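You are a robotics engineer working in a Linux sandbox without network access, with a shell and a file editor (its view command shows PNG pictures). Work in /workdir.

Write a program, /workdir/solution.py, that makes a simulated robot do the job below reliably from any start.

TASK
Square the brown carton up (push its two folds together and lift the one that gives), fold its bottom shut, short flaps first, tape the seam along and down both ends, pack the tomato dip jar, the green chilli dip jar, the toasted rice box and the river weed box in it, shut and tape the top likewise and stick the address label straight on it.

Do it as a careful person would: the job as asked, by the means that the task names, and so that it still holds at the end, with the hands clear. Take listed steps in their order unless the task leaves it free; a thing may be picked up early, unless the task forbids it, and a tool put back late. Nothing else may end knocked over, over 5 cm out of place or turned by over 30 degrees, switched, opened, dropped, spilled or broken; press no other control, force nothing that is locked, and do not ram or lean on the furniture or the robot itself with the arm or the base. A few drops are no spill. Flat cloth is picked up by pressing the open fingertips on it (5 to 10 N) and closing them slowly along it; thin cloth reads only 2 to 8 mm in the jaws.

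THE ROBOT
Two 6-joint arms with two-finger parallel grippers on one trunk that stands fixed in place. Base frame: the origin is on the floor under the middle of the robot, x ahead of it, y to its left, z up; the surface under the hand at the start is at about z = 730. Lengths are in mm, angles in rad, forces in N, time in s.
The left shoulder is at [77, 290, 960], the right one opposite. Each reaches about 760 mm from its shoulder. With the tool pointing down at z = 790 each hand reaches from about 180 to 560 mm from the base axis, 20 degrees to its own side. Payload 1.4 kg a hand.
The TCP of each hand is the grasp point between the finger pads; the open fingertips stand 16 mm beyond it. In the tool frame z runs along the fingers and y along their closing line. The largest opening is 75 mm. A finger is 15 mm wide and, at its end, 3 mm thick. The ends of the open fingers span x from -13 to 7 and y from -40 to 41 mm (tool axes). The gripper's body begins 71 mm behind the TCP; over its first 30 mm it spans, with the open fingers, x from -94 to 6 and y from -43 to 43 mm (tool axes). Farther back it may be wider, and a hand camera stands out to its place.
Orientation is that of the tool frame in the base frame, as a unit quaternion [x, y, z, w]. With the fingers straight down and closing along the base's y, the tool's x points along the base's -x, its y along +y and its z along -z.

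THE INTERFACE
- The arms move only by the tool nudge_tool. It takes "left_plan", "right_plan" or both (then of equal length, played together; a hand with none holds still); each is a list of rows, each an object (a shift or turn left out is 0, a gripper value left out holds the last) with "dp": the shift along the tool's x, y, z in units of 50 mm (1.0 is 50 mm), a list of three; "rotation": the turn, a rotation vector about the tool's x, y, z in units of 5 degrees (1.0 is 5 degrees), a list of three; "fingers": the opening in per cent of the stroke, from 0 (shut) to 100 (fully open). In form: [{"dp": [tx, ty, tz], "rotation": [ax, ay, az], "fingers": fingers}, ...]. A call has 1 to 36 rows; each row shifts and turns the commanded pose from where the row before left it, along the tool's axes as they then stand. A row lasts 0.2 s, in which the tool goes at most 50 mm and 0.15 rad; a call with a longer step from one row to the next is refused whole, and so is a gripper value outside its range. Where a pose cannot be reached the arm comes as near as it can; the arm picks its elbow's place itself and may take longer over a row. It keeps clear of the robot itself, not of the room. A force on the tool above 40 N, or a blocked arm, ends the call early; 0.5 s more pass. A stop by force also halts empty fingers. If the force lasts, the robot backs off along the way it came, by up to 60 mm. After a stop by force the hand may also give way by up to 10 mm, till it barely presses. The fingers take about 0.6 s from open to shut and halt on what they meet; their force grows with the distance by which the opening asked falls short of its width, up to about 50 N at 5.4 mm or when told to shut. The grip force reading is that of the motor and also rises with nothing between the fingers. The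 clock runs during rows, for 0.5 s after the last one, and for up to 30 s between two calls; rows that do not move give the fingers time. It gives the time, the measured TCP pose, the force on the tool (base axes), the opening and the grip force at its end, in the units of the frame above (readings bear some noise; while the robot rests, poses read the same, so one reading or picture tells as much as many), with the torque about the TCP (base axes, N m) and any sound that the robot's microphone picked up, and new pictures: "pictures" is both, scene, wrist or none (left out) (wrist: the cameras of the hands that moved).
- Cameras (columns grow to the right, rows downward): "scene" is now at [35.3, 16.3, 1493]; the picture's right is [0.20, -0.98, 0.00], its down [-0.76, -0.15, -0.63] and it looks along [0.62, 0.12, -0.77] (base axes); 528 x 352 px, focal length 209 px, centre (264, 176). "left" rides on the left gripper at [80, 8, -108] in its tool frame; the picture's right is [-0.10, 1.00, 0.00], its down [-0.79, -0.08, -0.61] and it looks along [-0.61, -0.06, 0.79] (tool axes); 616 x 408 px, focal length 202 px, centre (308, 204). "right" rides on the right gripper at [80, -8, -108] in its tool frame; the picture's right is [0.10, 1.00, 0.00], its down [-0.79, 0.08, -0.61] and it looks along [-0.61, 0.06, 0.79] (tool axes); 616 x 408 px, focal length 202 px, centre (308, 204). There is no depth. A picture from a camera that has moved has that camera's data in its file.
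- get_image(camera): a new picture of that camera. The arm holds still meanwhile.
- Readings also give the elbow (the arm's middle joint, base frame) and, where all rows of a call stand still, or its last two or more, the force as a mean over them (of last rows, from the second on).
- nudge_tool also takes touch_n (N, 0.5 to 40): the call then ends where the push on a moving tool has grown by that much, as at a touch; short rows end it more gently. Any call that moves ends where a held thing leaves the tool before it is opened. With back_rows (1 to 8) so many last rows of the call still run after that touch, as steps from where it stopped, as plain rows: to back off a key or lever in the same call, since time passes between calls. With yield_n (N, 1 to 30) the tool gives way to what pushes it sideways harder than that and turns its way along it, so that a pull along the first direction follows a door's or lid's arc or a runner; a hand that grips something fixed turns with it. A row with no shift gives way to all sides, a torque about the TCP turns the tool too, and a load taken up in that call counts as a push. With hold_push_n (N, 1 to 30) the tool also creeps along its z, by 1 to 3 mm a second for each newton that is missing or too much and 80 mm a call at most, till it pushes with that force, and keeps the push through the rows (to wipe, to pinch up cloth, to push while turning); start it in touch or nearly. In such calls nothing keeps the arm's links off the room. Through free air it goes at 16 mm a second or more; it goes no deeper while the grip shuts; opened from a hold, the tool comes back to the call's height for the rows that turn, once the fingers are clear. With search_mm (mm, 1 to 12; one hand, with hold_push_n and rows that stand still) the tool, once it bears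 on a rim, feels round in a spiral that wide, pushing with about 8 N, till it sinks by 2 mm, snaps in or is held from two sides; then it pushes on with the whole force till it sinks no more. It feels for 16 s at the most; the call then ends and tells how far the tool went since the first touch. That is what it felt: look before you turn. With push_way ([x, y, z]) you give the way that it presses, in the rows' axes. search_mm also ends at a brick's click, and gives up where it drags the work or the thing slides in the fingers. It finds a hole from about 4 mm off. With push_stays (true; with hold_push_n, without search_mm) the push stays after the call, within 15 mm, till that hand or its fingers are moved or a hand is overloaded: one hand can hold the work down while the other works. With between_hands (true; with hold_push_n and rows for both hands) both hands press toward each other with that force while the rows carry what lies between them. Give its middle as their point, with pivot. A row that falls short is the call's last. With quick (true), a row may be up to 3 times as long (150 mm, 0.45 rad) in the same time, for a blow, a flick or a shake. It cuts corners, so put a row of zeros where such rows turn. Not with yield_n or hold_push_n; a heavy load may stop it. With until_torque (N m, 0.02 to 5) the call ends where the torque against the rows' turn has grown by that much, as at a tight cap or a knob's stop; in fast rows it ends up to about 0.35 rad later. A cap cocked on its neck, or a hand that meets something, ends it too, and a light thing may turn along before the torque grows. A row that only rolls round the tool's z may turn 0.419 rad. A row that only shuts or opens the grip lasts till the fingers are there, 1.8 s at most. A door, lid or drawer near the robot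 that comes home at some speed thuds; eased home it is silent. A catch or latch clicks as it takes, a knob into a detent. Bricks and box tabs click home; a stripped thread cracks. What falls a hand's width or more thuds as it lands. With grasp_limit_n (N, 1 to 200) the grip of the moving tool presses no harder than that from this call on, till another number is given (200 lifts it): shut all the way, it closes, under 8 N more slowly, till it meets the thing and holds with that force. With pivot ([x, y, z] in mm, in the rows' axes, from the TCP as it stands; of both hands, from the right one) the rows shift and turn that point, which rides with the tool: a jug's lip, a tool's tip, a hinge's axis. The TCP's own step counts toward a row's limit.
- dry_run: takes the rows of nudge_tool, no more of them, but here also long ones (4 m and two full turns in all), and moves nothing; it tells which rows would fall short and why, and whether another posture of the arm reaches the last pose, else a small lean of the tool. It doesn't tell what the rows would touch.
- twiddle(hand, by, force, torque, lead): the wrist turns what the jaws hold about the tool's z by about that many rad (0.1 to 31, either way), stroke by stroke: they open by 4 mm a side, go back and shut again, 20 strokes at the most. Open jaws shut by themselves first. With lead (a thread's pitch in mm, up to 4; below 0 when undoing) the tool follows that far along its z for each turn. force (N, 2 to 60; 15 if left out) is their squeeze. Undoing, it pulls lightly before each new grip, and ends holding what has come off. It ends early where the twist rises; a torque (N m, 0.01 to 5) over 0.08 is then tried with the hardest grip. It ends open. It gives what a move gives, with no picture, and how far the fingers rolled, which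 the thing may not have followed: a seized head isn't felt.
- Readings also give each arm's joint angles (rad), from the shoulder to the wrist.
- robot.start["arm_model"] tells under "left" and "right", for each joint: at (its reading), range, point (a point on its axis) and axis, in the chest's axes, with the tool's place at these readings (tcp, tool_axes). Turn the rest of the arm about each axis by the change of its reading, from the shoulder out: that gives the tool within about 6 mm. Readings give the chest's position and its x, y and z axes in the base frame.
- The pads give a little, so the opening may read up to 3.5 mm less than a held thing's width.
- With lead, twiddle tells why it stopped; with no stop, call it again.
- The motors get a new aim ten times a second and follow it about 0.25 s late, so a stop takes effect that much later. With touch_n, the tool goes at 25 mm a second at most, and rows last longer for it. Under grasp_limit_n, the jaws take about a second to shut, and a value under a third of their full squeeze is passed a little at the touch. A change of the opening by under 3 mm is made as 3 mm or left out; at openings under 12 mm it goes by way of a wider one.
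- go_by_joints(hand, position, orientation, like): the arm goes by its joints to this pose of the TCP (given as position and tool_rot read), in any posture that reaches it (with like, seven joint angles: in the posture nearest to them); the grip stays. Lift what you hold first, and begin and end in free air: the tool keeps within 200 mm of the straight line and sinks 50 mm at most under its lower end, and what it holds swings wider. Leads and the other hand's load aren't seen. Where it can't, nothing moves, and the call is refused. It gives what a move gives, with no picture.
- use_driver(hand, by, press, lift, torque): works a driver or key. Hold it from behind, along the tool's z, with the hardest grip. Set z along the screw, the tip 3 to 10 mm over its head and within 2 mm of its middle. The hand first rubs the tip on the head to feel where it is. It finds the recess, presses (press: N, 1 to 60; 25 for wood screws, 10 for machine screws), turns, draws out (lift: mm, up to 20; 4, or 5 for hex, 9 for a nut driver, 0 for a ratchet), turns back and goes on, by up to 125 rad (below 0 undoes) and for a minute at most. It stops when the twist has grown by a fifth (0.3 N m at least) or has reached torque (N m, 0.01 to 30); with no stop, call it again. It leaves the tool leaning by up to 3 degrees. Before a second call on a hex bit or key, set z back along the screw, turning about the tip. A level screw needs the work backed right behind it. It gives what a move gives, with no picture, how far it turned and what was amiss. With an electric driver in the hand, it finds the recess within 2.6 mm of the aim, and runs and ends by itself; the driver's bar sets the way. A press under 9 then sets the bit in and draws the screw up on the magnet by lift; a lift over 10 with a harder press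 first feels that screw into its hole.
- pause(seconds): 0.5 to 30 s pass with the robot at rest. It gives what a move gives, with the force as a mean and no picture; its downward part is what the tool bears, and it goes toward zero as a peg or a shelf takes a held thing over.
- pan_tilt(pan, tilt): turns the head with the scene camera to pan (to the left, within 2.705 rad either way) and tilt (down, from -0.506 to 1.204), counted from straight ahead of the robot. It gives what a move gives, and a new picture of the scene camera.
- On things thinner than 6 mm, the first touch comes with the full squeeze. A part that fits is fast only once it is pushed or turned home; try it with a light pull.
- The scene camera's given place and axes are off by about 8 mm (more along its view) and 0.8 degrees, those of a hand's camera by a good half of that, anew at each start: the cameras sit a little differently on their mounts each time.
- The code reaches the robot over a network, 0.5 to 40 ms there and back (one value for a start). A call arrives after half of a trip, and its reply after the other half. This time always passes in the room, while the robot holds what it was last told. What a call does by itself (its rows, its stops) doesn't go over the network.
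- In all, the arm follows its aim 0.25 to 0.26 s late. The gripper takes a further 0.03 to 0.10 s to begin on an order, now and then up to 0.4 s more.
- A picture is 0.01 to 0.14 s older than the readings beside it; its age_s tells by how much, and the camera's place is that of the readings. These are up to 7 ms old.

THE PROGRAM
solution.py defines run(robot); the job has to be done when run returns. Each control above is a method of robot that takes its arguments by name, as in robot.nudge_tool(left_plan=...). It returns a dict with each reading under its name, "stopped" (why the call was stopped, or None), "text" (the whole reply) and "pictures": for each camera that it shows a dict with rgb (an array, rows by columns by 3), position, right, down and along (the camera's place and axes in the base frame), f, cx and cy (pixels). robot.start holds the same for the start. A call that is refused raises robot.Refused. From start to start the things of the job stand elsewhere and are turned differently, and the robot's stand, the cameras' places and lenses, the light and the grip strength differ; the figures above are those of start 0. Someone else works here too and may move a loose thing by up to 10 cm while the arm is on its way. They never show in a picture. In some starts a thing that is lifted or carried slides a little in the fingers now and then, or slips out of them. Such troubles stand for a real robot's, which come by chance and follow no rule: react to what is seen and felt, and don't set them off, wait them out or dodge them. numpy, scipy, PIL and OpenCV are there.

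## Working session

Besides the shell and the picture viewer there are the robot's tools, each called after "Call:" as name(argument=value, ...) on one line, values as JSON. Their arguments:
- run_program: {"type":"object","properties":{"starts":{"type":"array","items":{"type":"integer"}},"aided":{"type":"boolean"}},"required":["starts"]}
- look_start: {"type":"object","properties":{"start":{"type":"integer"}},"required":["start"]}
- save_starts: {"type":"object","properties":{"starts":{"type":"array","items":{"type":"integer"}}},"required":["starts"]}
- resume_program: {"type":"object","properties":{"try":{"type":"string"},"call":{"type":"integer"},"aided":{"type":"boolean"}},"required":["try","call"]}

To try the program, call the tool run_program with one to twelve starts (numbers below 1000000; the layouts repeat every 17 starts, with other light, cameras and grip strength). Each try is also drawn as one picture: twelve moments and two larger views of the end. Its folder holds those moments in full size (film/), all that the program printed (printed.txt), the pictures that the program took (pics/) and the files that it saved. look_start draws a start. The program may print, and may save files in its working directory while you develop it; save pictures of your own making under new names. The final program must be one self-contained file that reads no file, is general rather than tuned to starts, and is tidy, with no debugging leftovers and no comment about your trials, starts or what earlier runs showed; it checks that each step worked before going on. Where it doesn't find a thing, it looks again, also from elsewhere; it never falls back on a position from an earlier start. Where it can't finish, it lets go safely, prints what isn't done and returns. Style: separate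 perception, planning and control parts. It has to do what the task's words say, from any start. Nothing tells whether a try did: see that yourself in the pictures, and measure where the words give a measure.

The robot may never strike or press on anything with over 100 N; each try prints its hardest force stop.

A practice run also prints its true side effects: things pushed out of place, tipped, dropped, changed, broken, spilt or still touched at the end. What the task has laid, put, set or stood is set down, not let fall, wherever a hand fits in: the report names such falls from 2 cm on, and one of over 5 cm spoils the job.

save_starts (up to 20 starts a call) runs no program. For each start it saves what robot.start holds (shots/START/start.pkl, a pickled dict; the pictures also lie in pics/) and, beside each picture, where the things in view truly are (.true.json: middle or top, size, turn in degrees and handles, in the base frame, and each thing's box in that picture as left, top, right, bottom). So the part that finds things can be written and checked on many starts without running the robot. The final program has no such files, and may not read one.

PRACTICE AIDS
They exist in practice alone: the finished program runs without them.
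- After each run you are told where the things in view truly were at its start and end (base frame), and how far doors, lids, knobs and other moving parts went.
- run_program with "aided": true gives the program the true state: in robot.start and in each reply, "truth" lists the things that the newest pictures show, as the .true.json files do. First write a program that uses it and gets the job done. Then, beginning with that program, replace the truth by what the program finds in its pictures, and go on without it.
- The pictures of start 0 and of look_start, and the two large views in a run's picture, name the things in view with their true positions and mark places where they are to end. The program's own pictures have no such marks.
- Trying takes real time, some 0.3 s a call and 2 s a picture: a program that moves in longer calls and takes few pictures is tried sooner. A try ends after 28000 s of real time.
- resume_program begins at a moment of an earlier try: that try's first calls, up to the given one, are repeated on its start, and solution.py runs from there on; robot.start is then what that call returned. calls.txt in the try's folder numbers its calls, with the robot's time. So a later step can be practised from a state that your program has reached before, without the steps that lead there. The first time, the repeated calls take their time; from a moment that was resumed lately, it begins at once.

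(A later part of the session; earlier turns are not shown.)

```bash
cd /workdir && cat /tmp/fz/a.txt | head -100; ls; wc -l src/*.py; cat x.py
```

```text
3 L3 50s OK MOVED tape gun [-71.5  31.2   0. ]
__pycache__
chk.py
cnt.sh
crop.py
devh.py
fake.py
forces.py
fuzz.py
last.sh
lg.sh
lib.py
lp.sh
lr.sh
maps.py
mk.sh
mkall.sh
mkworlds.py
mont.py
old
pics
runs
shots
solution.py
src
start0
sub.py
summ.py
t.py
t2.py
t_flaps.py
things.pkl
view.py
views.pkl
worlds.pkl
wp.py
x.py
x_fold.py
   628 src/10_geometry.py
   348 src/20_perception.py
   148 src/25_finding.py
   227 src/30_planning.py
   469 src/35_plans.py
   100 src/36_closing.py
   140 src/37_taping.py
    56 src/38_packing.py
    33 src/39_label.py
   262 src/40_control.py
   136 src/45_eyes.py
   172 src/50_hands.py
   331 src/60_job.py
   150 src/62_closing.py
   115 src/63_taping.py
    40 src/64_packing.py
    71 src/65_label.py
    72 src/70_run.py
  3498 total
TRIES=4
```

```bash
cd /workdir && cat src/60_job.py
```

```text
# ======================================================================
# The job
# ======================================================================

class Job(Hands):
    """The steps of the job. Each can be begun anew after trouble."""
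    ATTEMPTS = 5

    def __init__(self, rig):
        super().__init__(rig)
        self.place = self.pitches = self.gun_home = self.slope = None
        self.attempt = 0

    @property
    def carton(self):
        return self.world["carton"]

    def survey(self):
        """Find everything, and calibrate the arms and the cameras on it."""
        self.world.put(Thing("surroundings", [block((100, 900), (-900, 900), (0, 90)),
                                              block((690, 900), (-900, 900), (0, 400))]))
        self.park(self.left, self.right)
        first, views = self.eyes.find_table(), []
        if "carton" not in self.world.things:
            self.seek(Carton())
        for arm in (self.right, self.left):
            postures = self.plan.lookouts(arm, Planner.flat_frame(self.carton.pose).p, 11, (250, 400), 50)
            while postures:
                q = postures.pop(int(np.argmin([np.abs(q - arm.q_goal).max() for q in postures])))
                try:
                    self.go(arm, q, 0)
                except Trouble:
                    continue
                views.append(self.rig.look(arm.name))
            self.park(arm)
        if not self.eyes.calibrate(first, views):
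            raise Trouble("the cameras could not be calibrated")
        view = self.rig.look("scene")
        self.world.set_table(Table(view))
        for kind in (Gun(), Label(), *GOODS):
            if kind.name not in self.world.things:
                self.seek(kind)
            elif not self.eyes.fit([view], self.world[kind.name], leeway(2, 2), 8):
                self.locate(self.world[kind.name])
        self.place = self.plan.work_place()

    def seek(self, kind):
        """Look all over the table, with both hands' cameras, for a thing that has not been seen yet."""
        for arm, side in ((self.left, 1), (self.right, -1)):
            for q in self.plan.lookouts(arm, self.world.table.pose((-100, 200 * side, 0)), 3, (280, 420), 50):
                self.go(arm, q)
                if self.eyes.discover(self.rig.look(arm.name), kind):
                    return self.park(arm)
            self.park(arm)
        raise Trouble(f"the {kind.name} was not found")

    # ---------------------------------------------------------------- making room

    def clear(self, rooms, better_not=()):
        """Take the goods out of some rooms, if possible to places outside further ones too. Tells whether all are out."""
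        self.eyes.refresh()
        for _ in range(10):
            inside = [good for good in self.world.goods() if good.gap(rooms) < 0]
            if not (any(self.carry(good, self.plan.move_away, rooms, better_not) for good in inside)
                    or any(self.get_at(good, rooms) for good in inside)):
                return not inside
        return False

    def clear_work_place(self):
        rooms = self.plan.work_room(self.place)
        if not (self.clear(rooms) or self.clear(rooms[:1], rooms)):
            raise Trouble("the work place could not be cleared")

    def get_at(self, good, rooms):
        """Make it easier to take a good: take a neighbour away, or pull it nearer. Tells whether there was a way."""
        def plan(packet):
            arm, touch, _ = chosen = best_of(self.plan.pulls(packet), f"reach the {packet.name}")
            return chosen, lambda packet: {arm: Go(touch.pose(packet.pose, 30 * Z), 0)}

        around = [*rooms, Solid(good.pose, (190, 190, 400), True)]
        for other in sorted(self.world.goods(), key=lambda other: norm(other.pose.p - good.pose.p))[1:]:
            if other.gap(around[-1:]) < 0 and self.carry(other, self.plan.move_away, around):
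                return True
        if isinstance(good, Jar) or not self.plan.pulls(good):
            return False
        packet, (arm, touch, goal) = self.approach(good.name, plan)
        self.drag(packet.pose, goal, {arm: touch}, 3.5)
        return bool(self.locate(packet.at(goal), arm))

    def fetch(self, good, choice, *details):
        """Pick a good up with the hold that a choice gives for it. Returns its hand and its goal, or None if there is no choice."""
        def plan(now):
            chosen = first if now is good else choice(now, *details)
            if not chosen:
                raise Trouble(f"no way was found to take the {good.name}")
            return chosen, lambda now: {chosen[0].arm: Go(chosen[0].hover(now.pose), chosen[0].opening)}

        first = choice(good, *details)
        if not first:
            return None
        seen, (hold, goal) = self.approach(good.name, plan)
        self.pick(seen, hold)
        return hold.arm, goal

    def carry(self, good, choice, *details):
        """Put a good elsewhere on the table. Tells whether the choice gave a way to do so."""
        fetched = self.fetch(good, choice, *details)
        return fetched and self.locate(self.set_down(*fetched), fetched[0])

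    def make_room(self):
        """Drag the flat carton to where both hands can square it, with the goods out of their way."""
        def here():
            return Planner.flat_frame(self.carton.pose)

        def squaring_room(frame):
            return [solid.placed(frame) for solid in self.plan.squaring_room()]

        work_room, far_room = self.plan.work_room(self.place), self.plan.far_room(self.place)
        self.locate(self.carton)
        for _ in range(3):
            if self.plan.fold_pitches(here()):
                far = any(good.gap(far_room) < 0 for good in self.world.goods())
                return far and self.clear(far_room + squaring_room(here()), work_room)
            goal, haste = self.plan.squaring_place()
            if not self.clear(Planner.swept_room(here(), goal, haste) + squaring_room(goal), work_room):
                raise Trouble("no room could be made for squaring the carton")
            for _ in range(6):
                if self.plan.fold_pitches(here()) or np.all(np.less(here().gap(goal), (4, 0.03))):
                    break
                self.drag_carton(goal, haste)
        raise Trouble("the flat carton could not be brought to a place where it can be squared")

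    def drag_carton(self, goal, haste):
        def plan(carton):
            start = Planner.flat_frame(carton.pose)
            length, angle = start.gap(goal)
            end = slide(start, goal, np.minimum(1, min(0.65 / (angle + 1e-3), 1 / haste if length > 40 else 1)), haste)
            touches = self.plan.carton_drag(start, end)
            return (touches, end), lambda carton: {
                arm: Go(touch.pose(Planner.flat_frame(carton.pose), 30 * Z), 0) for arm, touch in touches.items()}
        carton, (touches, end) = self.approach("carton", plan)
        self.drag(Planner.flat_frame(carton.pose), end, touches, 4.0)
        self.locate(carton.at(end * Planner.flat_frame(carton.pose).inverse() * carton.pose), self.left, self.right)

    # ---------------------------------------------------------------- squaring and standing

    def square_up(self):
        if self.carton.shear < 15:
            self.make_room()
            self.open_up()
        if self.carton.shear < 80:
            self.overbend()

    def take_folds(self, fold, height):
        """Bring a fingertip of each hand against its fold; a function of the shear tells where the right one is."""
        def folds(carton):
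            return Folds(Planner.flat_frame(carton.pose), (self.left, self.right), self.pitches, height)

        def plan(carton):
            self.pitches = self.plan.fold_pitches(Planner.flat_frame(carton.pose)) or self.pitches
            return None, lambda carton: folds(carton).legs((-192, 18), fold(carton.shear) + (13, 22))

        carton, _ = self.approach("carton", plan, spread=Carton.LOOSE if self.carton.shear > 8 else leeway(10, 6))
        hands, place = folds(carton), fold(carton.shear)
        self.move_all(hands.legs((-192, -1), place + (13, 0), -1.5 * Z, -1.5 * Z), speed=30)
        (_, low), (_, high) = hands.tips()
        self.move_all(hands.legs((-179, low), (place[0], high), 1.5 * (X - Z), -1.5 * (X + Z)), speed=30)
        return hands

    def open_up(self):
        """Push the flat carton's folds together and lift the right one."""
        def push(rise, force):
            """Have the right fold where it is when its wall has risen by that angle."""
            place = fold + Carton.WIDTH * vec(cos(rise) - 1, sin(rise) - sin(Carton.FLAT))
            way = unit(vec(foot[0] - place[0], 0, (foot[1] - place[1]) * np.interp(rise, (50, 80), (1, 0))))
            self.bear(hands.legs(foot, place, -force * way[0] * X - Z, force * way), speed=80)

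        def gave():
            return fold[0] - foot[0] - norm(np.subtract(*hands.tips())) > 6

        hands = self.take_folds(lambda shear: vec(179, 5), (None, 11.0, 8.5)[self.attempt % 3])
        foot, fold = hands.tips()
        push(Carton.FLAT, 3.5)
        push(7, 10)
        for rise, force in ((8, 13), (14, 13), (22, 12), (30, 10), (36, 9), (43, 8)):
            push(rise, force if gave() else 14 + self.attempt)
        if not gave():
            for rise, force in ((30, 4), (15, 3), (3, 1)):
                push(rise, force)
            raise Trouble("the fold did not give")
        for rise, force in ((55, 7), (70, 5), (85, 3.5), (65, 1.5), (45, 0), (30, 0)):
            push(rise, force)
        self.move_all(hands.legs((-205, 25), (165, 105), 0 * Z, 0 * Z), speed=80)
        self.see_shear(35, 20, 50, Carton.FLAT)
        if self.carton.shear < 15:
            raise Trouble("the carton fell flat again")

    def overbend(self):
        """Bend the walls of the half open carton beyond square, so that they spring back to it.

        The left hand holds the carton till they stand upright; from there the right one presses it on the table."""
        hands = self.take_folds(Folds.hook, Folds.HOOK)
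        foot = hands.tips()[0]
        for shear in np.linspace(self.carton.shear, 88, 4)[1:]:
            self.bear(hands.legs(foot, Folds.hook(shear), 3.5 * X - Z, -3.5 * X - 1.5 * Z), speed=80)
        self.bear(hands.legs(foot, Folds.hook(92), -Z, -2.5 * X - 8 * Z), speed=80)
        self.world.put(self.carton.folded(shear=92))
        self.move(self.left, [hands.leg(-1, place, 0 * Z) for place in Planner.FOLD_WAYS[-1][-2:]])
        self.park(self.left)
        for shear in (105, 120, 133):
            self.bear({self.right: hands.leg(1, Folds.hook(shear), -X - 7 * Z)}, speed=80)
        self.rig.call("pause", seconds=4)
        self.bear({self.right: hands.leg(1, Folds.hook(125) + (0, 3), 0 * Z)}, speed=80)
        self.move(self.right, [hands.leg(1, Folds.hook(shear) + (0, 140 - shear)) for shear in (115, 90)], speed=60)
        self.see_shear(90, 70, 50)
        if self.carton.shear < 80:
            raise Trouble("the carton did not stay square")

    def see_shear(self, *shears):
        """Take the hands away and see how far the carton stays open, the likeliest shear being named first."""
        self.world.put(self.carton.folded(shear=shears[0]))
        self.park(self.left, self.right)
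        self.eyes.find_among([self.carton.folded(shear=shear) for shear in shears])
        self.locate(self.carton, self.left, spread=Carton.LOOSE)

    def set_up(self, end):
        """Stand the carton at the work place with an end up."""
        for _ in range(6):
            upward = self.carton.pose.R[2, 1] * Carton.ENDS[end]
            if upward > 0.7:
                self.clear_work_place()
                return self.bring_to_place(end)
            if upward < -0.7:
                self.tip_over()
            else:
                self.clear(self.plan.work_room(self.place)[:1], self.plan.work_room(self.place))
                if self.plan.upend(self.carton, end, self.place):
                    self.upend(end)
                else:
                    self.slide_carton(0 * X, self.plan.upending_place(end, self.place))
        raise Trouble(f"the carton does not stand with its {end} up")

    def upend(self, end):
        """Take the lying carton by its upper long flap and stand it with that end up."""
        def entry(carton, wall, hold, bend):
            return Pose((carton.flap(wall, end) * hold.pose).p, (carton.flap(wall, end, bend) * hold.pose).R)

        def plan(carton):
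            chosen = self.plan.upend(carton, end, self.place)
            if not chosen:
                raise Trouble("no way was found to stand the carton up")
            wall, hold, bend, _ = chosen
            return chosen, lambda carton: {hold.arm: Go(entry(carton, wall, hold, bend).backed(hold.way_in), hold.opening)}

        carton, (wall, hold, bend, goal) = self.approach("carton", plan, spread=Carton.LOOSE)
        arm = hold.arm
        self.move(arm, entry(carton, wall, hold, bend), speed=80)
        self.move(arm, Go((carton.flap(wall, end, bend) * hold.pose).moved(8 * Z), 30), speed=60)
        self.grip_card(hold)
        self.move(arm, [carton.at(Planner.upending(carton, end, goal, part)).flap(wall, end, bend * max(0, 1 - 3 * part))
                        * hold.pose for part in np.linspace(0.1, 0.9, 9)], speed=120)
        self.stand(carton.at(goal).folded({(wall, end): 0}), wall, end, hold)

    def tip_over(self):
        """Lay the upturned carton on its far wall."""
        self.lead_pinched(Planner.PINCH_AT, self.plan.tipping, hanging=(2, 3, 4))

    def slide_carton(self, at, goal):
        self.lead_pinched(at, lambda carton: carton.pose.towards(goal, np.linspace(0, 1, 3)))

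    def lead_pinched(self, at, way, hanging=()):
        """Lead the carton between a fingertip of each hand through the poses that a way gives for it."""
        def legs(frame, gap=0, force=0, lift=0):
            ways = {arm: -np.sign(touch.point[0]) * frame.R[:, 0] for arm, touch in touches.items()}
            return {arm: Go(touch.pose(frame, -gap * ways[arm]), 0, force * ways[arm] + lift * Z, touch.tip)
                    for arm, touch in touches.items()}

        def plan(carton):
            touches.update(self.plan.pinch(at, way(carton)))
            return None, lambda carton: legs(carton.pose, 30)

        touches, force = {}, Planner.PINCH
        carton, _ = self.approach("carton", plan, spread=Carton.LOOSE)
        frames = way(carton)
        self.move_all(legs(carton.pose), speed=50)
        self.bear(legs(carton.pose, 0, force))
        for i in range(1, len(frames.p)):
            self.move_all(legs(frames[i], 0, force, Carton.WEIGHT / 2 * (i in hanging)), speed=40, rest=3 * (i in hanging))
        self.bear(legs(frames[-1]))
        self.move_all(legs(frames[-1], 35), speed=80)
        self.locate(self.world.put(carton.at(frames[-1].moved(3 * Z * bool(hanging)))), spread=Carton.LOOSE)

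    def stand(self, carton, wall, end, hold):
        """Lower the carton, held by a flap, to where it is to stand, and let it go."""
        self.world.put(carton)
        self.move(hold.arm, carton.flap(wall, end) * hold.pose, speed=50)
        self.move(hold.arm, hold.arm.goal.moved(max(0, -hold.arm.lag[2] - 2) * Z), speed=80)
        self.rig.settle(hold.arm, within=3.5, tries=2)
        self.release(Hold(hold.arm, hold.pose, 30, 60))
        self.locate(carton, hold.arm, spread=Carton.LOOSE)

    def bring_to_place(self, end, slack=(14, 0.1)):
        """Take the standing carton to the work place, unless it is there but for some slack (mm and rad)."""
        goal = self.carton.standing(self.place, end)
        for leniency in (1, 1.2, 1.5, 2):
            if np.all(np.less(self.carton.pose.gap(goal), leniency * vec(*slack))):
                return
            self.clear_work_place()
            if self.world.packed or min(self.carton.flaps[wall, end] for wall in Carton.long_walls(end)) > 20:
                self.slide_carton(20 * Carton.ENDS[end] * Y, goal)
            else:
                self.carry_by_flap(end, goal)
        raise Trouble("the carton could not be brought to the work place")

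    def keep_in_place(self, end, turn=0.2):
        """Bring the carton back if it has strayed far, or at all after trouble."""
        self.bring_to_place(end, (14, min(turn, 0.1)) if self.attempt else (28, turn))

    def carry_by_flap(self, end, goal):
        def plan(carton):
            wall, hold = chosen = self.plan.shift(end, goal)
            return chosen, lambda carton: {hold.arm: Go(hold.hover(carton.flap(wall, end)), hold.opening)}

        carton, (wall, hold) = self.approach("carton", plan, spread=Carton.LOOSE)
        self.move(hold.arm, carton.flap(wall, end) * hold.pose, speed=80)
        self.grip_card(hold)
        self.move(hold.arm, [(carton.at(carton.pose.towards(goal, part)).flap(wall, end) * hold.pose).moved(22 * Z)
                             for part in np.linspace(0, 1, 4)], speed=100)
        self.stand(carton.at(goal), wall, end, hold)
```

```bash
cd /workdir && cat src/63_taping.py src/37_taping.py src/70_run.py src/65_label.py src/39_label.py; cat /tmp/m.py
```

```text
    # ---------------------------------------------------------------- taping

    def take_gun(self, plan):
        """Pick the gun up. The plan gives a hold and anything else, and that is returned."""
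        def approach(gun):
            hold, _ = chosen = plan()
            return chosen, lambda gun: {hold.arm: Go(hold.hover(gun.pose), hold.opening)}

        gun, (hold, rest) = self.approach("tape gun", approach)
        self.gun_home = self.gun_home or gun.pose
        self.pick(gun, hold)
        return rest

    def lay_gun(self, goal):
        self.locate(self.set_down(self.right, goal), self.right)

    def haul_gun(self, touch, goal):
        """Slide the gun by its roll."""
        def hover(gun):
            return {self.right: Go(touch.pose(gun.pose, 30 * Z), 60)}

        gun, _ = self.approach("tape gun", lambda gun: (None, hover))
        self.gun_home = self.gun_home or gun.pose
        self.drag(gun.pose, goal, {self.right: touch}, self.plan.HAULING)
        self.locate(gun.at(goal), self.right)

    def tape(self, end):
        """Shut the long flaps and tape them: up the right wall, along the seam and down the left wall."""
        plan, right = self.plan, self.right
        self.keep_in_place(end, 0.065)
        stroke = plan.stroke(end)
        if not plan.takes_gun(stroke.hold):
            if not plan.gun_holds(self.world["tape gun"].pose):
                self.haul_gun(*plan.gun_haul(self.world["tape gun"].pose))
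            self.lay_gun(self.take_gun(lambda: plan.gun_turn_for(stroke.hold)))
        rest = self.take_gun(lambda: (stroke.hold, self.world["tape gun"].pose))
        stroke.hold = right.holds[1]
        self.go(right, stroke.poses(self.carton, stroke.waiting)[0])
        touch = self.shut_flaps(stroke)
        self.go(right, stroke.poses(self.carton, stroke.first)[0])
        self.rig.settle(right)
        self.eyes.check_grip(right)
        self.lead_gun(stroke, touch)
        self.lay_gun(rest)
        self.check_tape(end)

    def check_tape(self, end):
        """See that the long flaps have stayed down, and that the seam and both tails show tape."""
        self.park(self.right)
        untaped = self.carton
        shares = [self.eyes.taped_share("scene", end, 0) if self.eyes.find(untaped.sealed(end)) else 0]
        if shares[0] < 0.5:
            self.world.put(untaped.at(self.carton.pose))
            raise Trouble(f"the {end} did not stay shut")
        seam = self.carton.seam(end)
        for arm, side in ((self.right, -1), (self.left, 1)) * bool(shares[0] > 0.92):
            for q in self.plan.lookouts(arm, seam((108 * side, 0, -30)), 1, (150, 240), 30, 1.2 * side * seam.R[:, 0]):
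                self.go(arm, q)
                shares.append(self.eyes.taped_share(arm.name, end, side))
                self.park(arm)
        if shares[0] <= 0.92 or min(shares) < 0.7:
            raise Trouble(f"the tape on the {end} has a gap")

    def return_gun(self):
        def at_home():
            return self.gun_home is None or np.all(np.less(self.world["tape gun"].pose.gap(self.gun_home), (25, 0.25)))

        if at_home():
            return
        touch, goal = (None, self.gun_home) if self.plan.gun_holds(self.gun_home) else self.plan.gun_haul(self.gun_home)
        if self.plan.gun_holds(self.world["tape gun"].pose):
            self.lay_gun(self.take_gun(lambda: self.plan.gun_turn(Pose.stack([goal]))))
        if touch:
            self.haul_gun(touch, self.gun_home)
        if not at_home():
            raise Trouble("the tape gun is not in its place")

    def lead_gun(self, stroke, shutting):
        """The left hand holds the flaps shut till the tape does, and then the carton while its left wall is taped."""
        plan, left = self.plan, self.left
        self.roll(stroke, stroke.first, shutting, plan.HOLDING)
        self.lift_off(left, shutting)
        self.park(left)
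        self.roll(stroke, stroke.middle)
        steadying, seam = plan.steadying(stroke), self.carton.seam(stroke.end)
        self.go(left, steadying.pose(seam, 25 * Z), 0)
        self.rig.settle(left, within=2)
        self.move(left, [steadying.pose(seam), Go(push=-plan.LIGHT * Z, at=steadying.tip)], speed=50)
        self.roll(stroke, stroke.last, steadying, plan.LIGHT)
        self.lift_off(left, steadying)
        self.park(left)
        self.roll(stroke, stroke.leaving)

    def roll(self, stroke, steps, touch=None, least=0):
        """Lead the gun's roller through some steps. The left hand, if it has a touch on the carton, bears the roller's push.

        If the carton gives way to the roller all the same, the rest of the stroke follows it."""
        arm, drag, given = self.right, 0.3, 0 * X
        roller = stroke.hold.pose.local(Gun.ROLLER)
        for step in steps:
            angle, force = step[3:]
            inward, ahead = vec((cos(angle), 0, -sin(angle)), (sin(angle), 0, cos(angle))) @ self.carton.seam(stroke.end).R.T
            if not force:
                self.world.put(self.carton.at(self.carton.pose.moved(given)))
            press = force * (self.plan.veering(self.carton.seam(stroke.end), touch) if angle == 180 and force else inward)
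            legs = {arm: Go(stroke.poses(self.carton, [step])[0], push=press + drag * (force > 0) * ahead, at=roller)}
            if touch:
                legs[self.left] = Go(push=self.plan.holding(press, least), at=touch.tip)
            self.bear(legs, speed=45)
            lag = arm.goal(roller) - arm.pose(roller)
            drag = np.clip(drag + 0.6 * (lag @ ahead) / arm.lead_of(ahead, roller), 0, 2)
            given = inward * (force > 0 and angle != 90) * np.interp(-lag @ inward, (2, 6, 50), (0, 9, 53))
            if norm(lag + given) > 28:
                raise Trouble("the roller left its way")


class Stroke:
    """The way of the gun's roller over a shut end: up the right wall, along the seam and down the left wall.

    A step is: along the seam, height over it, the gun's tilt, the way of pressing (90 is down), and the force.
    The roller goes round the corners unloaded, since the soft arm would let it snap over them.
    At the end the gun tilts till its blade cuts the tape."""
    FIRST, FORCE, WEIGHT = 5.5, 7.0, 7.5

    def __init__(self, end, hold, tilt):
        self.end, self.hold, first, force, weight = end, hold, self.FIRST, self.FORCE, self.WEIGHT
        self.waiting = ((-150, -45, -8, 0, 0),)
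        self.first = ((-143, -60, -8, 0, 0), (-120.5, -60, -8, 0, 0), (-120.5, -60, -8, 0, first), (-120.5, -36, -8, 0, first),
                      (-120.5, -13, -8, 0, first), (-120.5, -13, -8, 0, 0), (-123, 24, -8, 0, 0), (-92, 24, -8, 90, 0),
                      (-92, 13, -8, 90, 0), (-92, 13, -8, 90, weight), (-60, 13, -4, 90, weight), (-20, 13, 0, 90, weight))
        self.middle = ((20, 13, 18, 90, weight), (58, 13, 37, 90, weight), (80, 13, 48, 90, weight), (96, 13, 56, 90, weight),
                       (96, 14, 57, 90, 0), (124, 16, (57 + tilt) / 2, 90, 0), (124, -14, tilt, 180, 0))
        low = np.maximum(tilt - 8, 57)
        self.last = ((120.5, -14, tilt, 180, 0), (120.5, -14, tilt, 180, force), (120.5, -38, (tilt + low) / 2, 180, force),
                     (120.5, -62, low, 180, force), (120.5, -62, 45, 180, 4), (125, -62, 33, 180, 4), (125, -62, 33, 180, 0))
        self.leaving = ((160, -50, 35, 180, 0),)

    def poses(self, carton, steps):
        """The tool's poses at some steps."""
        seam, turns = carton.seam(self.end), [ry(step[2]) @ axes(Y, -Z) for step in steps]
        return [seam * Pose(vec(step[0], 0, step[1]) - R @ Gun.ROLLER, R) * self.hold.pose for step, R in zip(steps, turns)]


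class TapingPlanner(ClosingPlanner):
    """Plans the work with the tape gun, which the right hand holds from behind."""
    HOLDING, LIGHT, HAULING = 9.5, 2.0, 10.0

    @staticmethod
    def gun_grips(along, yaw, pitch):
        return Pose(np.stack(np.broadcast_arrays(along, -16.0, 27.0), -1), down(yaw, pitch))

    def gun_demand(self, poses):
        """The right hand takes up or lays down the gun."""
        space = self.space(self.right, 55, touch=[World.TOP], skip=["tape gun"], other=None)
        space.held = None
        return Demand(space, [poses.backed(70), poses, poses.moved(30 * Z)], 10, 0.15)

    def stroke(self, end):
        """The stroke that is within reach with a hold near the gun's weight, and its handle low under the left arm."""
        along, pitch, tilt = grid((-62, -76, -90), range(-8, -33, -6), (58, 66, 74, 82))
        strokes = Stroke(end, Hold(self.right, self.gun_grips(along, 180, pitch), 55, 70), tilt)
        poses = strokes.poses(self.world["carton"], strokes.waiting + strokes.first[::6] + strokes.middle[::2] + strokes.last[::3] + strokes.leaving)
        demand = Demand(self.space(self.right, 22, skip=["tape gun"], other=None), poses, 20, 0.25)
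        row = choose("lead the tape gun", [demand], -along / 200 - pitch / 400 - tilt / 100)
        return Stroke(end, Hold(self.right, strokes.hold.pose[row], 55, 70), tilt[row])

    def takes_gun(self, hold):
        return bool(ranked([self.gun_demand(Pose.stack([self.world["tape gun"].pose * hold.pose]))], 0))

    def gun_holds(self, pose):
        """The holds from ahead on the gun at a pose, each with its score."""
        along, pitch = grid((-48, -60), (0, 15, 30, 45))
        grips, cost = self.gun_grips(along, 0, pitch), np.abs(pitch - 25) / 200 - along / 200
        return [(Hold(self.right, grips[row], 55, 70), score)
                for row, score in ranked([self.gun_demand(pose * grips)], cost, len(cost))]

    def gun_turn(self, goals, costs=0, demands=()):
        """A hold from ahead on the gun, and the one of some poses to which it is carried."""
        return best_of([(score + merit, hold, goals[i]) for hold, merit in self.gun_holds(self.world["tape gun"].pose)
                        for i, score in ranked([self.gun_demand(goals * hold.pose), *demands], costs)], "turn the tape gun")

    def gun_haul(self, home):
        """Open fingertips on the gun's roll, to slide it between a home where its handle is out of reach and a pose where it is not."""
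        gun, solids = self.world["tape gun"], self.world.solids("table", "tape gun")
        dx, dy, yaw, pitch = grid(range(-200, 201, 25), range(-200, 201, 25), range(0, 360, 30), (0, 15, 30, 42))
        shifts, touch = np.column_stack([dx, dy, 0 * dx]), Touch(Gun.ROLL + 28 * Z, down(yaw, pitch), vec(6.5, 0, 16))
        goals = home.moved(shifts)
        gap = np.min([gun.gap(solids, home.moved(part * shifts)) for part in (0.5, 1)], 0)
        inset = self.world.table.inset(goals[:, None](vec(Gun.ROLL, Gun.ROLLER))).min(1)
        demands = [Demand(self.space(self.right, 60, skip=[gun.name], other=None),
                          [touch.pose(home, 30 * Z), touch.pose(home), touch.pose(goals)], 12, 0.15),
                   self.gun_demand(goals * self.gun_grips(-48, 0, 0))]
        cost = norm(shifts) / 600 + np.abs(shifts @ home.R[:, 1]) / 300 + pitch / 200 + np.maximum(0, 30 - gap) / 50
        row = choose("reach the tape gun", demands, np.where((gap > 5) & (inset > 30), cost, np.inf))
        return Touch(touch.point, touch.R[row], touch.tip), goals[row]

    def gun_turn_for(self, hold):
        """How to turn the gun so that it can be taken with a hold from behind."""
        gun = self.world["tape gun"]
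        dx, dy, yaw = grid(range(-90, 241, 30), range(-120, 91, 30), range(20, 91, 10))
        goals = Pose(gun.pose(Gun.BALANCE) + np.column_stack([dx, dy, 0 * dx]), rz(yaw)) * Pose(-Gun.BALANCE)
        gap = gun.gap([*self.world.solids("table", gun.name), self.work_room(self.place_of(self.world["carton"]))[0]], goals)
        inset = self.world.table.inset(goals[:, None](vec(Gun.ROLL, Gun.ROLLER, (-30, -3, 0)))).min(1)
        cost = np.hypot(dx, dy) / 600 + yaw / 400 + np.maximum(0, 40 - gap) / 100 + np.maximum(0, 50 - inset) / 100
        return self.gun_turn(goals, np.where((gap > 8) & (inset > 15), cost, np.inf), [self.gun_demand(goals * hold.pose)])

    def beside_gun(self, what, touch, opening, cost, stroke, steps, presses):
        """The best of some touches of the left hand on a shut end, while the gun is at some steps.

        The robot keeps its arms apart by their commands, which lead the pressing hands by far."""
        carton, left, right = self.world["carton"].sealed(stroke.end), self.left, self.right
        seam, poses = carton.seam(stroke.end), stroke.poses(carton, steps)
        demands = [Demand(self.space(left, opening, touch=[carton], other=joined(right.balls(poses, 22))),
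                          [touch.pose(seam, 25 * Z), touch.pose(seam)], 15, 0.2)]
        for press, least in presses:
            other = body_balls(right.model, right.model.inverse(right.model.leading(
                Pose.stack(poses), press, stroke.hold.pose.local(Gun.ROLLER)))[0], 22)
            leading = left.model.leading(touch.pose(seam), self.holding(press, least), touch.tip)
            demands.append(Demand(Space(left.model, 0, [], other=joined(other)), [leading], 55, 0.05))
        strain = left.model.strain(left.model.lead(demands[0].q[:, 1], self.holding(press), touch.tip))[:, 0]
        row = choose(what, demands, cost + strain / 4 + 3 * np.maximum(0, strain - 1) + slipperiness(touch.R, -Z))
        return Touch(touch.point[row], touch.R[row], touch.tip[row])

    def shutting(self, stroke):
        """The left hand's fingertips astride the seam, where they hold both long flaps down."""
        seam = self.world["carton"].seam(stroke.end)
        along, lean = grid((55, 70, 85), range(20, 41, 4))
        R = seam.R @ axes(np.column_stack([-sin(lean), 0 * lean, -cos(lean)]), X)
        touch = Touch(np.column_stack([along, 0 * along, 0 * along]), R, np.tile((6.5, 0, 16), (len(R), 1)))
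        presses = ((0 * X, self.HOLDING), (-Stroke.WEIGHT * Z, self.HOLDING))
        return self.beside_gun("hold the flaps shut", touch, 60, along / 500 - lean / 100, stroke, stroke.first[-1:], presses)

    def steadying(self, stroke):
        """A left fingertip on the shut end, which holds the carton against the roller on its left wall."""
        seam = self.world["carton"].seam(stroke.end)
        turns = aims(self.left, seam.p, range(10, 71, 10), range(-60, 61, 15))
        turns = turns[slipperiness(turns, -Z) < 1.5]
        along, aside, row = grid((-25, 0, 25, 50), (-10, -30, -50), range(len(turns)))
        R = turns[row.astype(int)]
        touch = Touch(np.column_stack([along, aside, 0 * along]), R, foremost(R, -Z))
        presses = ((0 * X, self.LIGHT), (-Stroke.FORCE * seam.R[:, 0], self.LIGHT))
        return self.beside_gun("steady the carton", touch, 0, -aside / 200, stroke, stroke.last[:5], presses)

    @staticmethod
    def veering(seam, touch):
        """The roller's push on the left wall for each newton of it. It veers toward the steadying fingertip,
        lest the carton turn about that."""
        along, aside, _ = touch.point
        return seam.R @ vec(-1, np.clip(0.7 * aside / (Carton.HALF[0] - along), -0.45, 0.45), 0)

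    def holding(self, press, least=HOLDING):
        """The left hand's force on the carton while the roller presses on it. The table bears the rest."""
        sideways = press * (1, 1, 0)
        return -np.interp(norm(sideways), (0, Stroke.FIRST), (least, self.HOLDING)) * Z - 0.72 * sideways

    # ---------------------------------------------------------------- the whole

    def steps(self):
        """What is to be done, in its order: the words for it, a method, and what that takes."""
        return [("find the things", self.survey),
                ("square the carton up", self.square_up),
                ("stand it bottom up", self.set_up, "bottom"),
                ("fold its bottom", self.fold_flaps, "bottom"),
                ("tape its bottom", self.tape, "bottom"),
                ("turn it over", self.set_up, "top"),
                *[(f"pack the {good.name}", self.pack, good.name) for good in GOODS],
                ("fold its top", self.fold_flaps, "top"),
                ("tape its top", self.tape, "top"),
                ("lay the label on it", self.stick_label),
                ("press the label on", self.smooth_label)]

    def persist(self, words, method, *details):
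        """Do a step, if need be in several attempts. Tells whether it is done."""
        for self.attempt in range(self.ATTEMPTS):
            try:
                method(*details)
                return True
            except Exception as trouble:
                print(f"Trouble with the step '{words}': {trouble}")
                self.recover()
        return False

    def recover(self):
        """Stop pushing, get both hands free and out of the way, and look at the table anew."""
        for remedy in (self.ease, self.free_hands, self.free_hands, self.look_anew):
            try:
                remedy()
            except Exception as trouble:
                print(f"Trouble in getting clear: {trouble}")

    def ease(self):
        self.move_all({arm: Go(arm.q, push=0 * Z) for arm in (self.left, self.right)}, speed=80)

    def free_hands(self):
        """Put back what the hands have taken up, but for a label that is still to be laid, and park them."""
        arms = (self.right, self.left)
        for arm in arms:
            if arm.holds and (arm.lost_hold or arm.holds[0].name in self.world.things):
                self.let_go(arm)
        for arm in arms:
            self.move(arm, self.plan.retreat(arm), speed=70)
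        for arm in sorted(arms, key=lambda arm: arm.holds is not None):
            if arm.holds and arm.holds[0].name in self.origins:
                self.set_down(arm, self.origins[arm.holds[0].name])
            self.park(arm)

    def look_anew(self):
        if self.place is not None:
            self.eyes.refresh()
            if not self.eyes.find_among(self.carton.variants()):
                self.locate(self.carton, spread=Carton.LOOSE)
        while self.lost:
            self.locate(self.world[self.lost.pop().name])

    def do(self):
        """Do the job. Returns the words for the steps that are not done."""
        steps = self.steps()
        while steps and self.persist(*steps[0]):
            steps.pop(0)
        ending = [("put the tape gun back", self.return_gun), ("take the hands away", self.free_hands)]
        return [step[0] for step in steps] + [step[0] for step in ending if not self.persist(*step)]


def run(robot):
    undone = Job(Rig(robot)).do()
    print("Not done: " + "; ".join(undone) + "." if undone else "The carton is packed, taped and labelled.")

    # ---------------------------------------------------------------- the label

    def stick_label(self):
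        """Lay the label on the carton, pin it there while the fingers leave it, and press all of it on."""
        arm, label = self.left, self.world.things.get("address label")
        if label and self.carton.contains(label):
            return
        if label:
            self.keep_in_place("top")
            self.take_label()
        hold, slope = arm.holds[1], self.slope
        self.go(arm, self.plan.laying(self.plan.label_place(), hold.pose, slope, 90))
        self.rig.settle(arm)
        if not self.eyes.check_grip(arm) and label and self.eyes.find(label):
            self.release(hold)
            raise Trouble("the label stayed on its feeder")
        self.locate(self.carton, arm)
        place = self.plan.label_place()
        self.move(arm, self.plan.laying(place, hold.pose, slope, 70), speed=50)
        self.world.put(Label().at(place))
        for height in (35, 9):
            self.rig.settle(arm, within=1.5, tries=1)
            self.move(arm, self.plan.laying(place, hold.pose, slope, height), speed=50)
        self.rig.settle(arm, within=1.5, tries=1)
        arm.held = None
        touch, (pin,) = self.plan.dab(place, [(0, 15)])
        self.press_on(touch, pin)
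        self.rig.grip(arm, 12)
        arm.holds = None
        self.move(arm, [arm.goal.moved(-50 * place.R[:, 1]), arm.goal.moved(50 * Z - 70 * place.R[:, 1])], speed=35)
        self.lift_off(self.right, touch)
        self.park(arm)

    def take_label(self):
        def plan(label):
            hold, _ = chosen = self.plan.label_grip()
            return chosen, lambda label: {arm: Go(hold.hover(label.pose).moved(60 * Z), hold.opening)}

        arm = self.left
        label, (hold, self.slope) = self.approach("address label", plan)
        grip, back = label.pose * hold.pose, -label.pose.R[:, 1]
        self.world.put(label.feeder())
        self.move(arm, hold.hover(label.pose), speed=80)
        self.rig.settle(arm)
        self.grasp(label, hold)
        self.move(arm, [grip.moved(25 * back + 10 * Z), grip.moved(60 * back + 60 * Z)], speed=50)
        arm.take(label.drooping(arm.pose), hold)
        del self.world.things[label.name]

    def press_on(self, touch, frame):
        arm = self.right
        self.go(arm, touch.pose(frame, 25 * Z), 0)
        self.rig.settle(arm, within=2, tries=1)
        self.move(arm, touch.pose(frame), speed=60)
        self.bear({arm: Go(push=-6 * Z, at=touch.tip)})

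    def smooth_label(self):
        """Press the label on all over, and see that it lies straight and within the carton's top."""
        touch, frames = self.plan.dab(self.world["address label"].pose, self.plan.DABS)
        for frame in frames:
            self.press_on(touch, frame)
            self.lift_off(self.right, touch)
        self.park(self.right)
        seam = self.locate(self.carton).seam("top")
        fit = self.eyes.fit([self.rig.look("scene")], self.world["address label"])
        if not fit:
            raise Trouble("the label was not seen on the carton")
        corners = seam.local(fit.thing.bodies()[0])
        if abs(fit.thing.pose.R[:, 0] @ seam.R[:, 0]) > sin(6) or (np.abs(corners[:, :2]) > Carton.HALF[::2] + 3).any():
            raise Trouble("the label does not lie straight on the carton")


class LabellingPlanner(PackingPlanner):
    """Plans how the left hand lays the label on the far long flap, and how the right one presses it on."""
    DABS = ((0, 42), (-24, 42), (24, 42), (0, -14), (0, -42), (-24, -42), (24, -42))

    def label_place(self):
        """The label's pose on the carton, with its gripped end to the left."""
        return self.world["carton"].seam("top") * Pose((0, -28, 0), rz(90))

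    @staticmethod
    def laying(place, grip, slope, height=0):
        """The tool's pose, sloping down by an angle, that brings the label's gripped end over its place."""
        turn = rx(-slope - np.degrees(np.arcsin(grip.R[..., 2, 2])))
        return place * Pose(Label.GRIPPED + height * Z, turn) * Pose(-Label.GRIPPED) * grip

    def label_grip(self):
        """The left hand's hold on the label's free end, and the slope with which it lays the label."""
        label, carton = self.world["address label"], self.world["carton"]
        pitch, roll, slope = grid((65, 70, 75, 80), (-90, 90), (18, 22, 26, 30))
        grips = tip_pose(Label.GRIPPED, down(90, pitch, roll))
        taking, laying = label.pose * grips, self.laying(self.label_place(), grips, slope, 9)
        demands = [Demand(self.space(self.left, 30, touch=[label.feeder()], skip=[label.name], other=None),
                          [taking.backed(50).moved(60 * Z), taking.backed(50), taking], 8, 0.2),
                   Demand(self.space(self.left, 12, touch=[carton], other=None), [laying.moved(90 * Z), laying, laying.backed(50)], 5, 0.2)]
        row = choose("take the label", demands, (80 - pitch) / 100 + np.abs(slope - 22) / 60)
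        return Hold(self.left, grips[row], 30, 50), slope[row]

    def dab(self, place, points):
        """A right fingertip that presses on some points of the label, given as frames."""
        space = self.space(self.right, 0, touch=[self.world["carton"]], skip=["address label"])
        frames = [place * Pose((*point, 0)) for point in points]
        return best_of([option[::-1] for option in self.press(self.right, np.zeros(3), frames, space)], "press the label on")[0], frames
import lib,sys
from lib import *
bo=lib.best_of; got=[]
def spy(o,w): got.append(max([x[0] for x in o],default=-9)); return bo(o,w)
lib.best_of=spy
def sc(f,*a):
    got.clear()
    try: r=f(*a); return min(got),r
    except Trouble: return -9,None
def scores(j,x,y,yaw):
    P=j.plan; L,R=j.left,j.right; out={}
    for end in ('bottom','top'):
        c=Carton(Pose(),90); c=c.at(c.standing(on_table(x,y,yaw),end)); near,far=Carton.long_walls(end)
        if end=='top': c=c.sealed('bottom')
        for a in (L,R): a.holds=a.held=None; a.q_goal=a.model.inverse(Planner.PARKS[a.name])[0]
        j.world.put(c); e=end[0]
        if end=='top':
            out['pack']=min(sc(P.packing_grips,g)[0] for g in GOODS)
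            out['tip']=0
        out['cl'+e]=sc(P.crease,'left',end)[0]; c=j.world.put(c.folded({('left',end):52}))
        out['cr'+e]=sc(P.crease,'right',end)[0]; c=j.world.put(c.folded({('right',end):50}))
        out['ft'+e],h=sc(P.flap_turn,far,end)
        if h:
            L.holds=(c,h); L.q_goal=L.model.inverse(c.flap(far,end)*h.pose)[0]; L.width=3; L.fingers=0
            out['fr'+e]=sc(P.fold,'right',end,146,(52,44))[0]; c=j.world.put(c.folded({('right',end):85}))
            out['fl'+e]=sc(P.fold,'left',end,97,(-30,-38))[0]
        else: out['fr'+e]=out['fl'+e]=-9
        L.holds=None; L.q_goal=L.model.inverse(Planner.PARKS['left'])[0]
        c=j.world.put(c.folded({('left',end):80,('right',end):85,(far,end):35}))
        out['cF'+e]=sc(P.crease,far,end)[0]; c=j.world.put(c.folded({(far,end):48}))
        out['cN'+e]=sc(P.crease,near,end)[0]; c=j.world.put(c.folded({(near,end):48}))
        out['st'+e],st=sc(P.stroke,end)
        if st:
            g=Gun(); R.held=g.balls(st.hold.pose); R.holds=(g,st.hold)
            out['sh'+e]=sc(P.shutting,st)[0]; out['sd'+e]=sc(P.steadying,st)[0]
        else: out['sh'+e]=out['sd'+e]=-9
        if end=='bottom':
            R.holds=R.held=None; c=j.world.put(c.sealed(end)); out['tipb']=sc(P.pinch,Planner.PINCH_AT,P.tipping(c))[0]
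    out.pop('tip')
    return out
```

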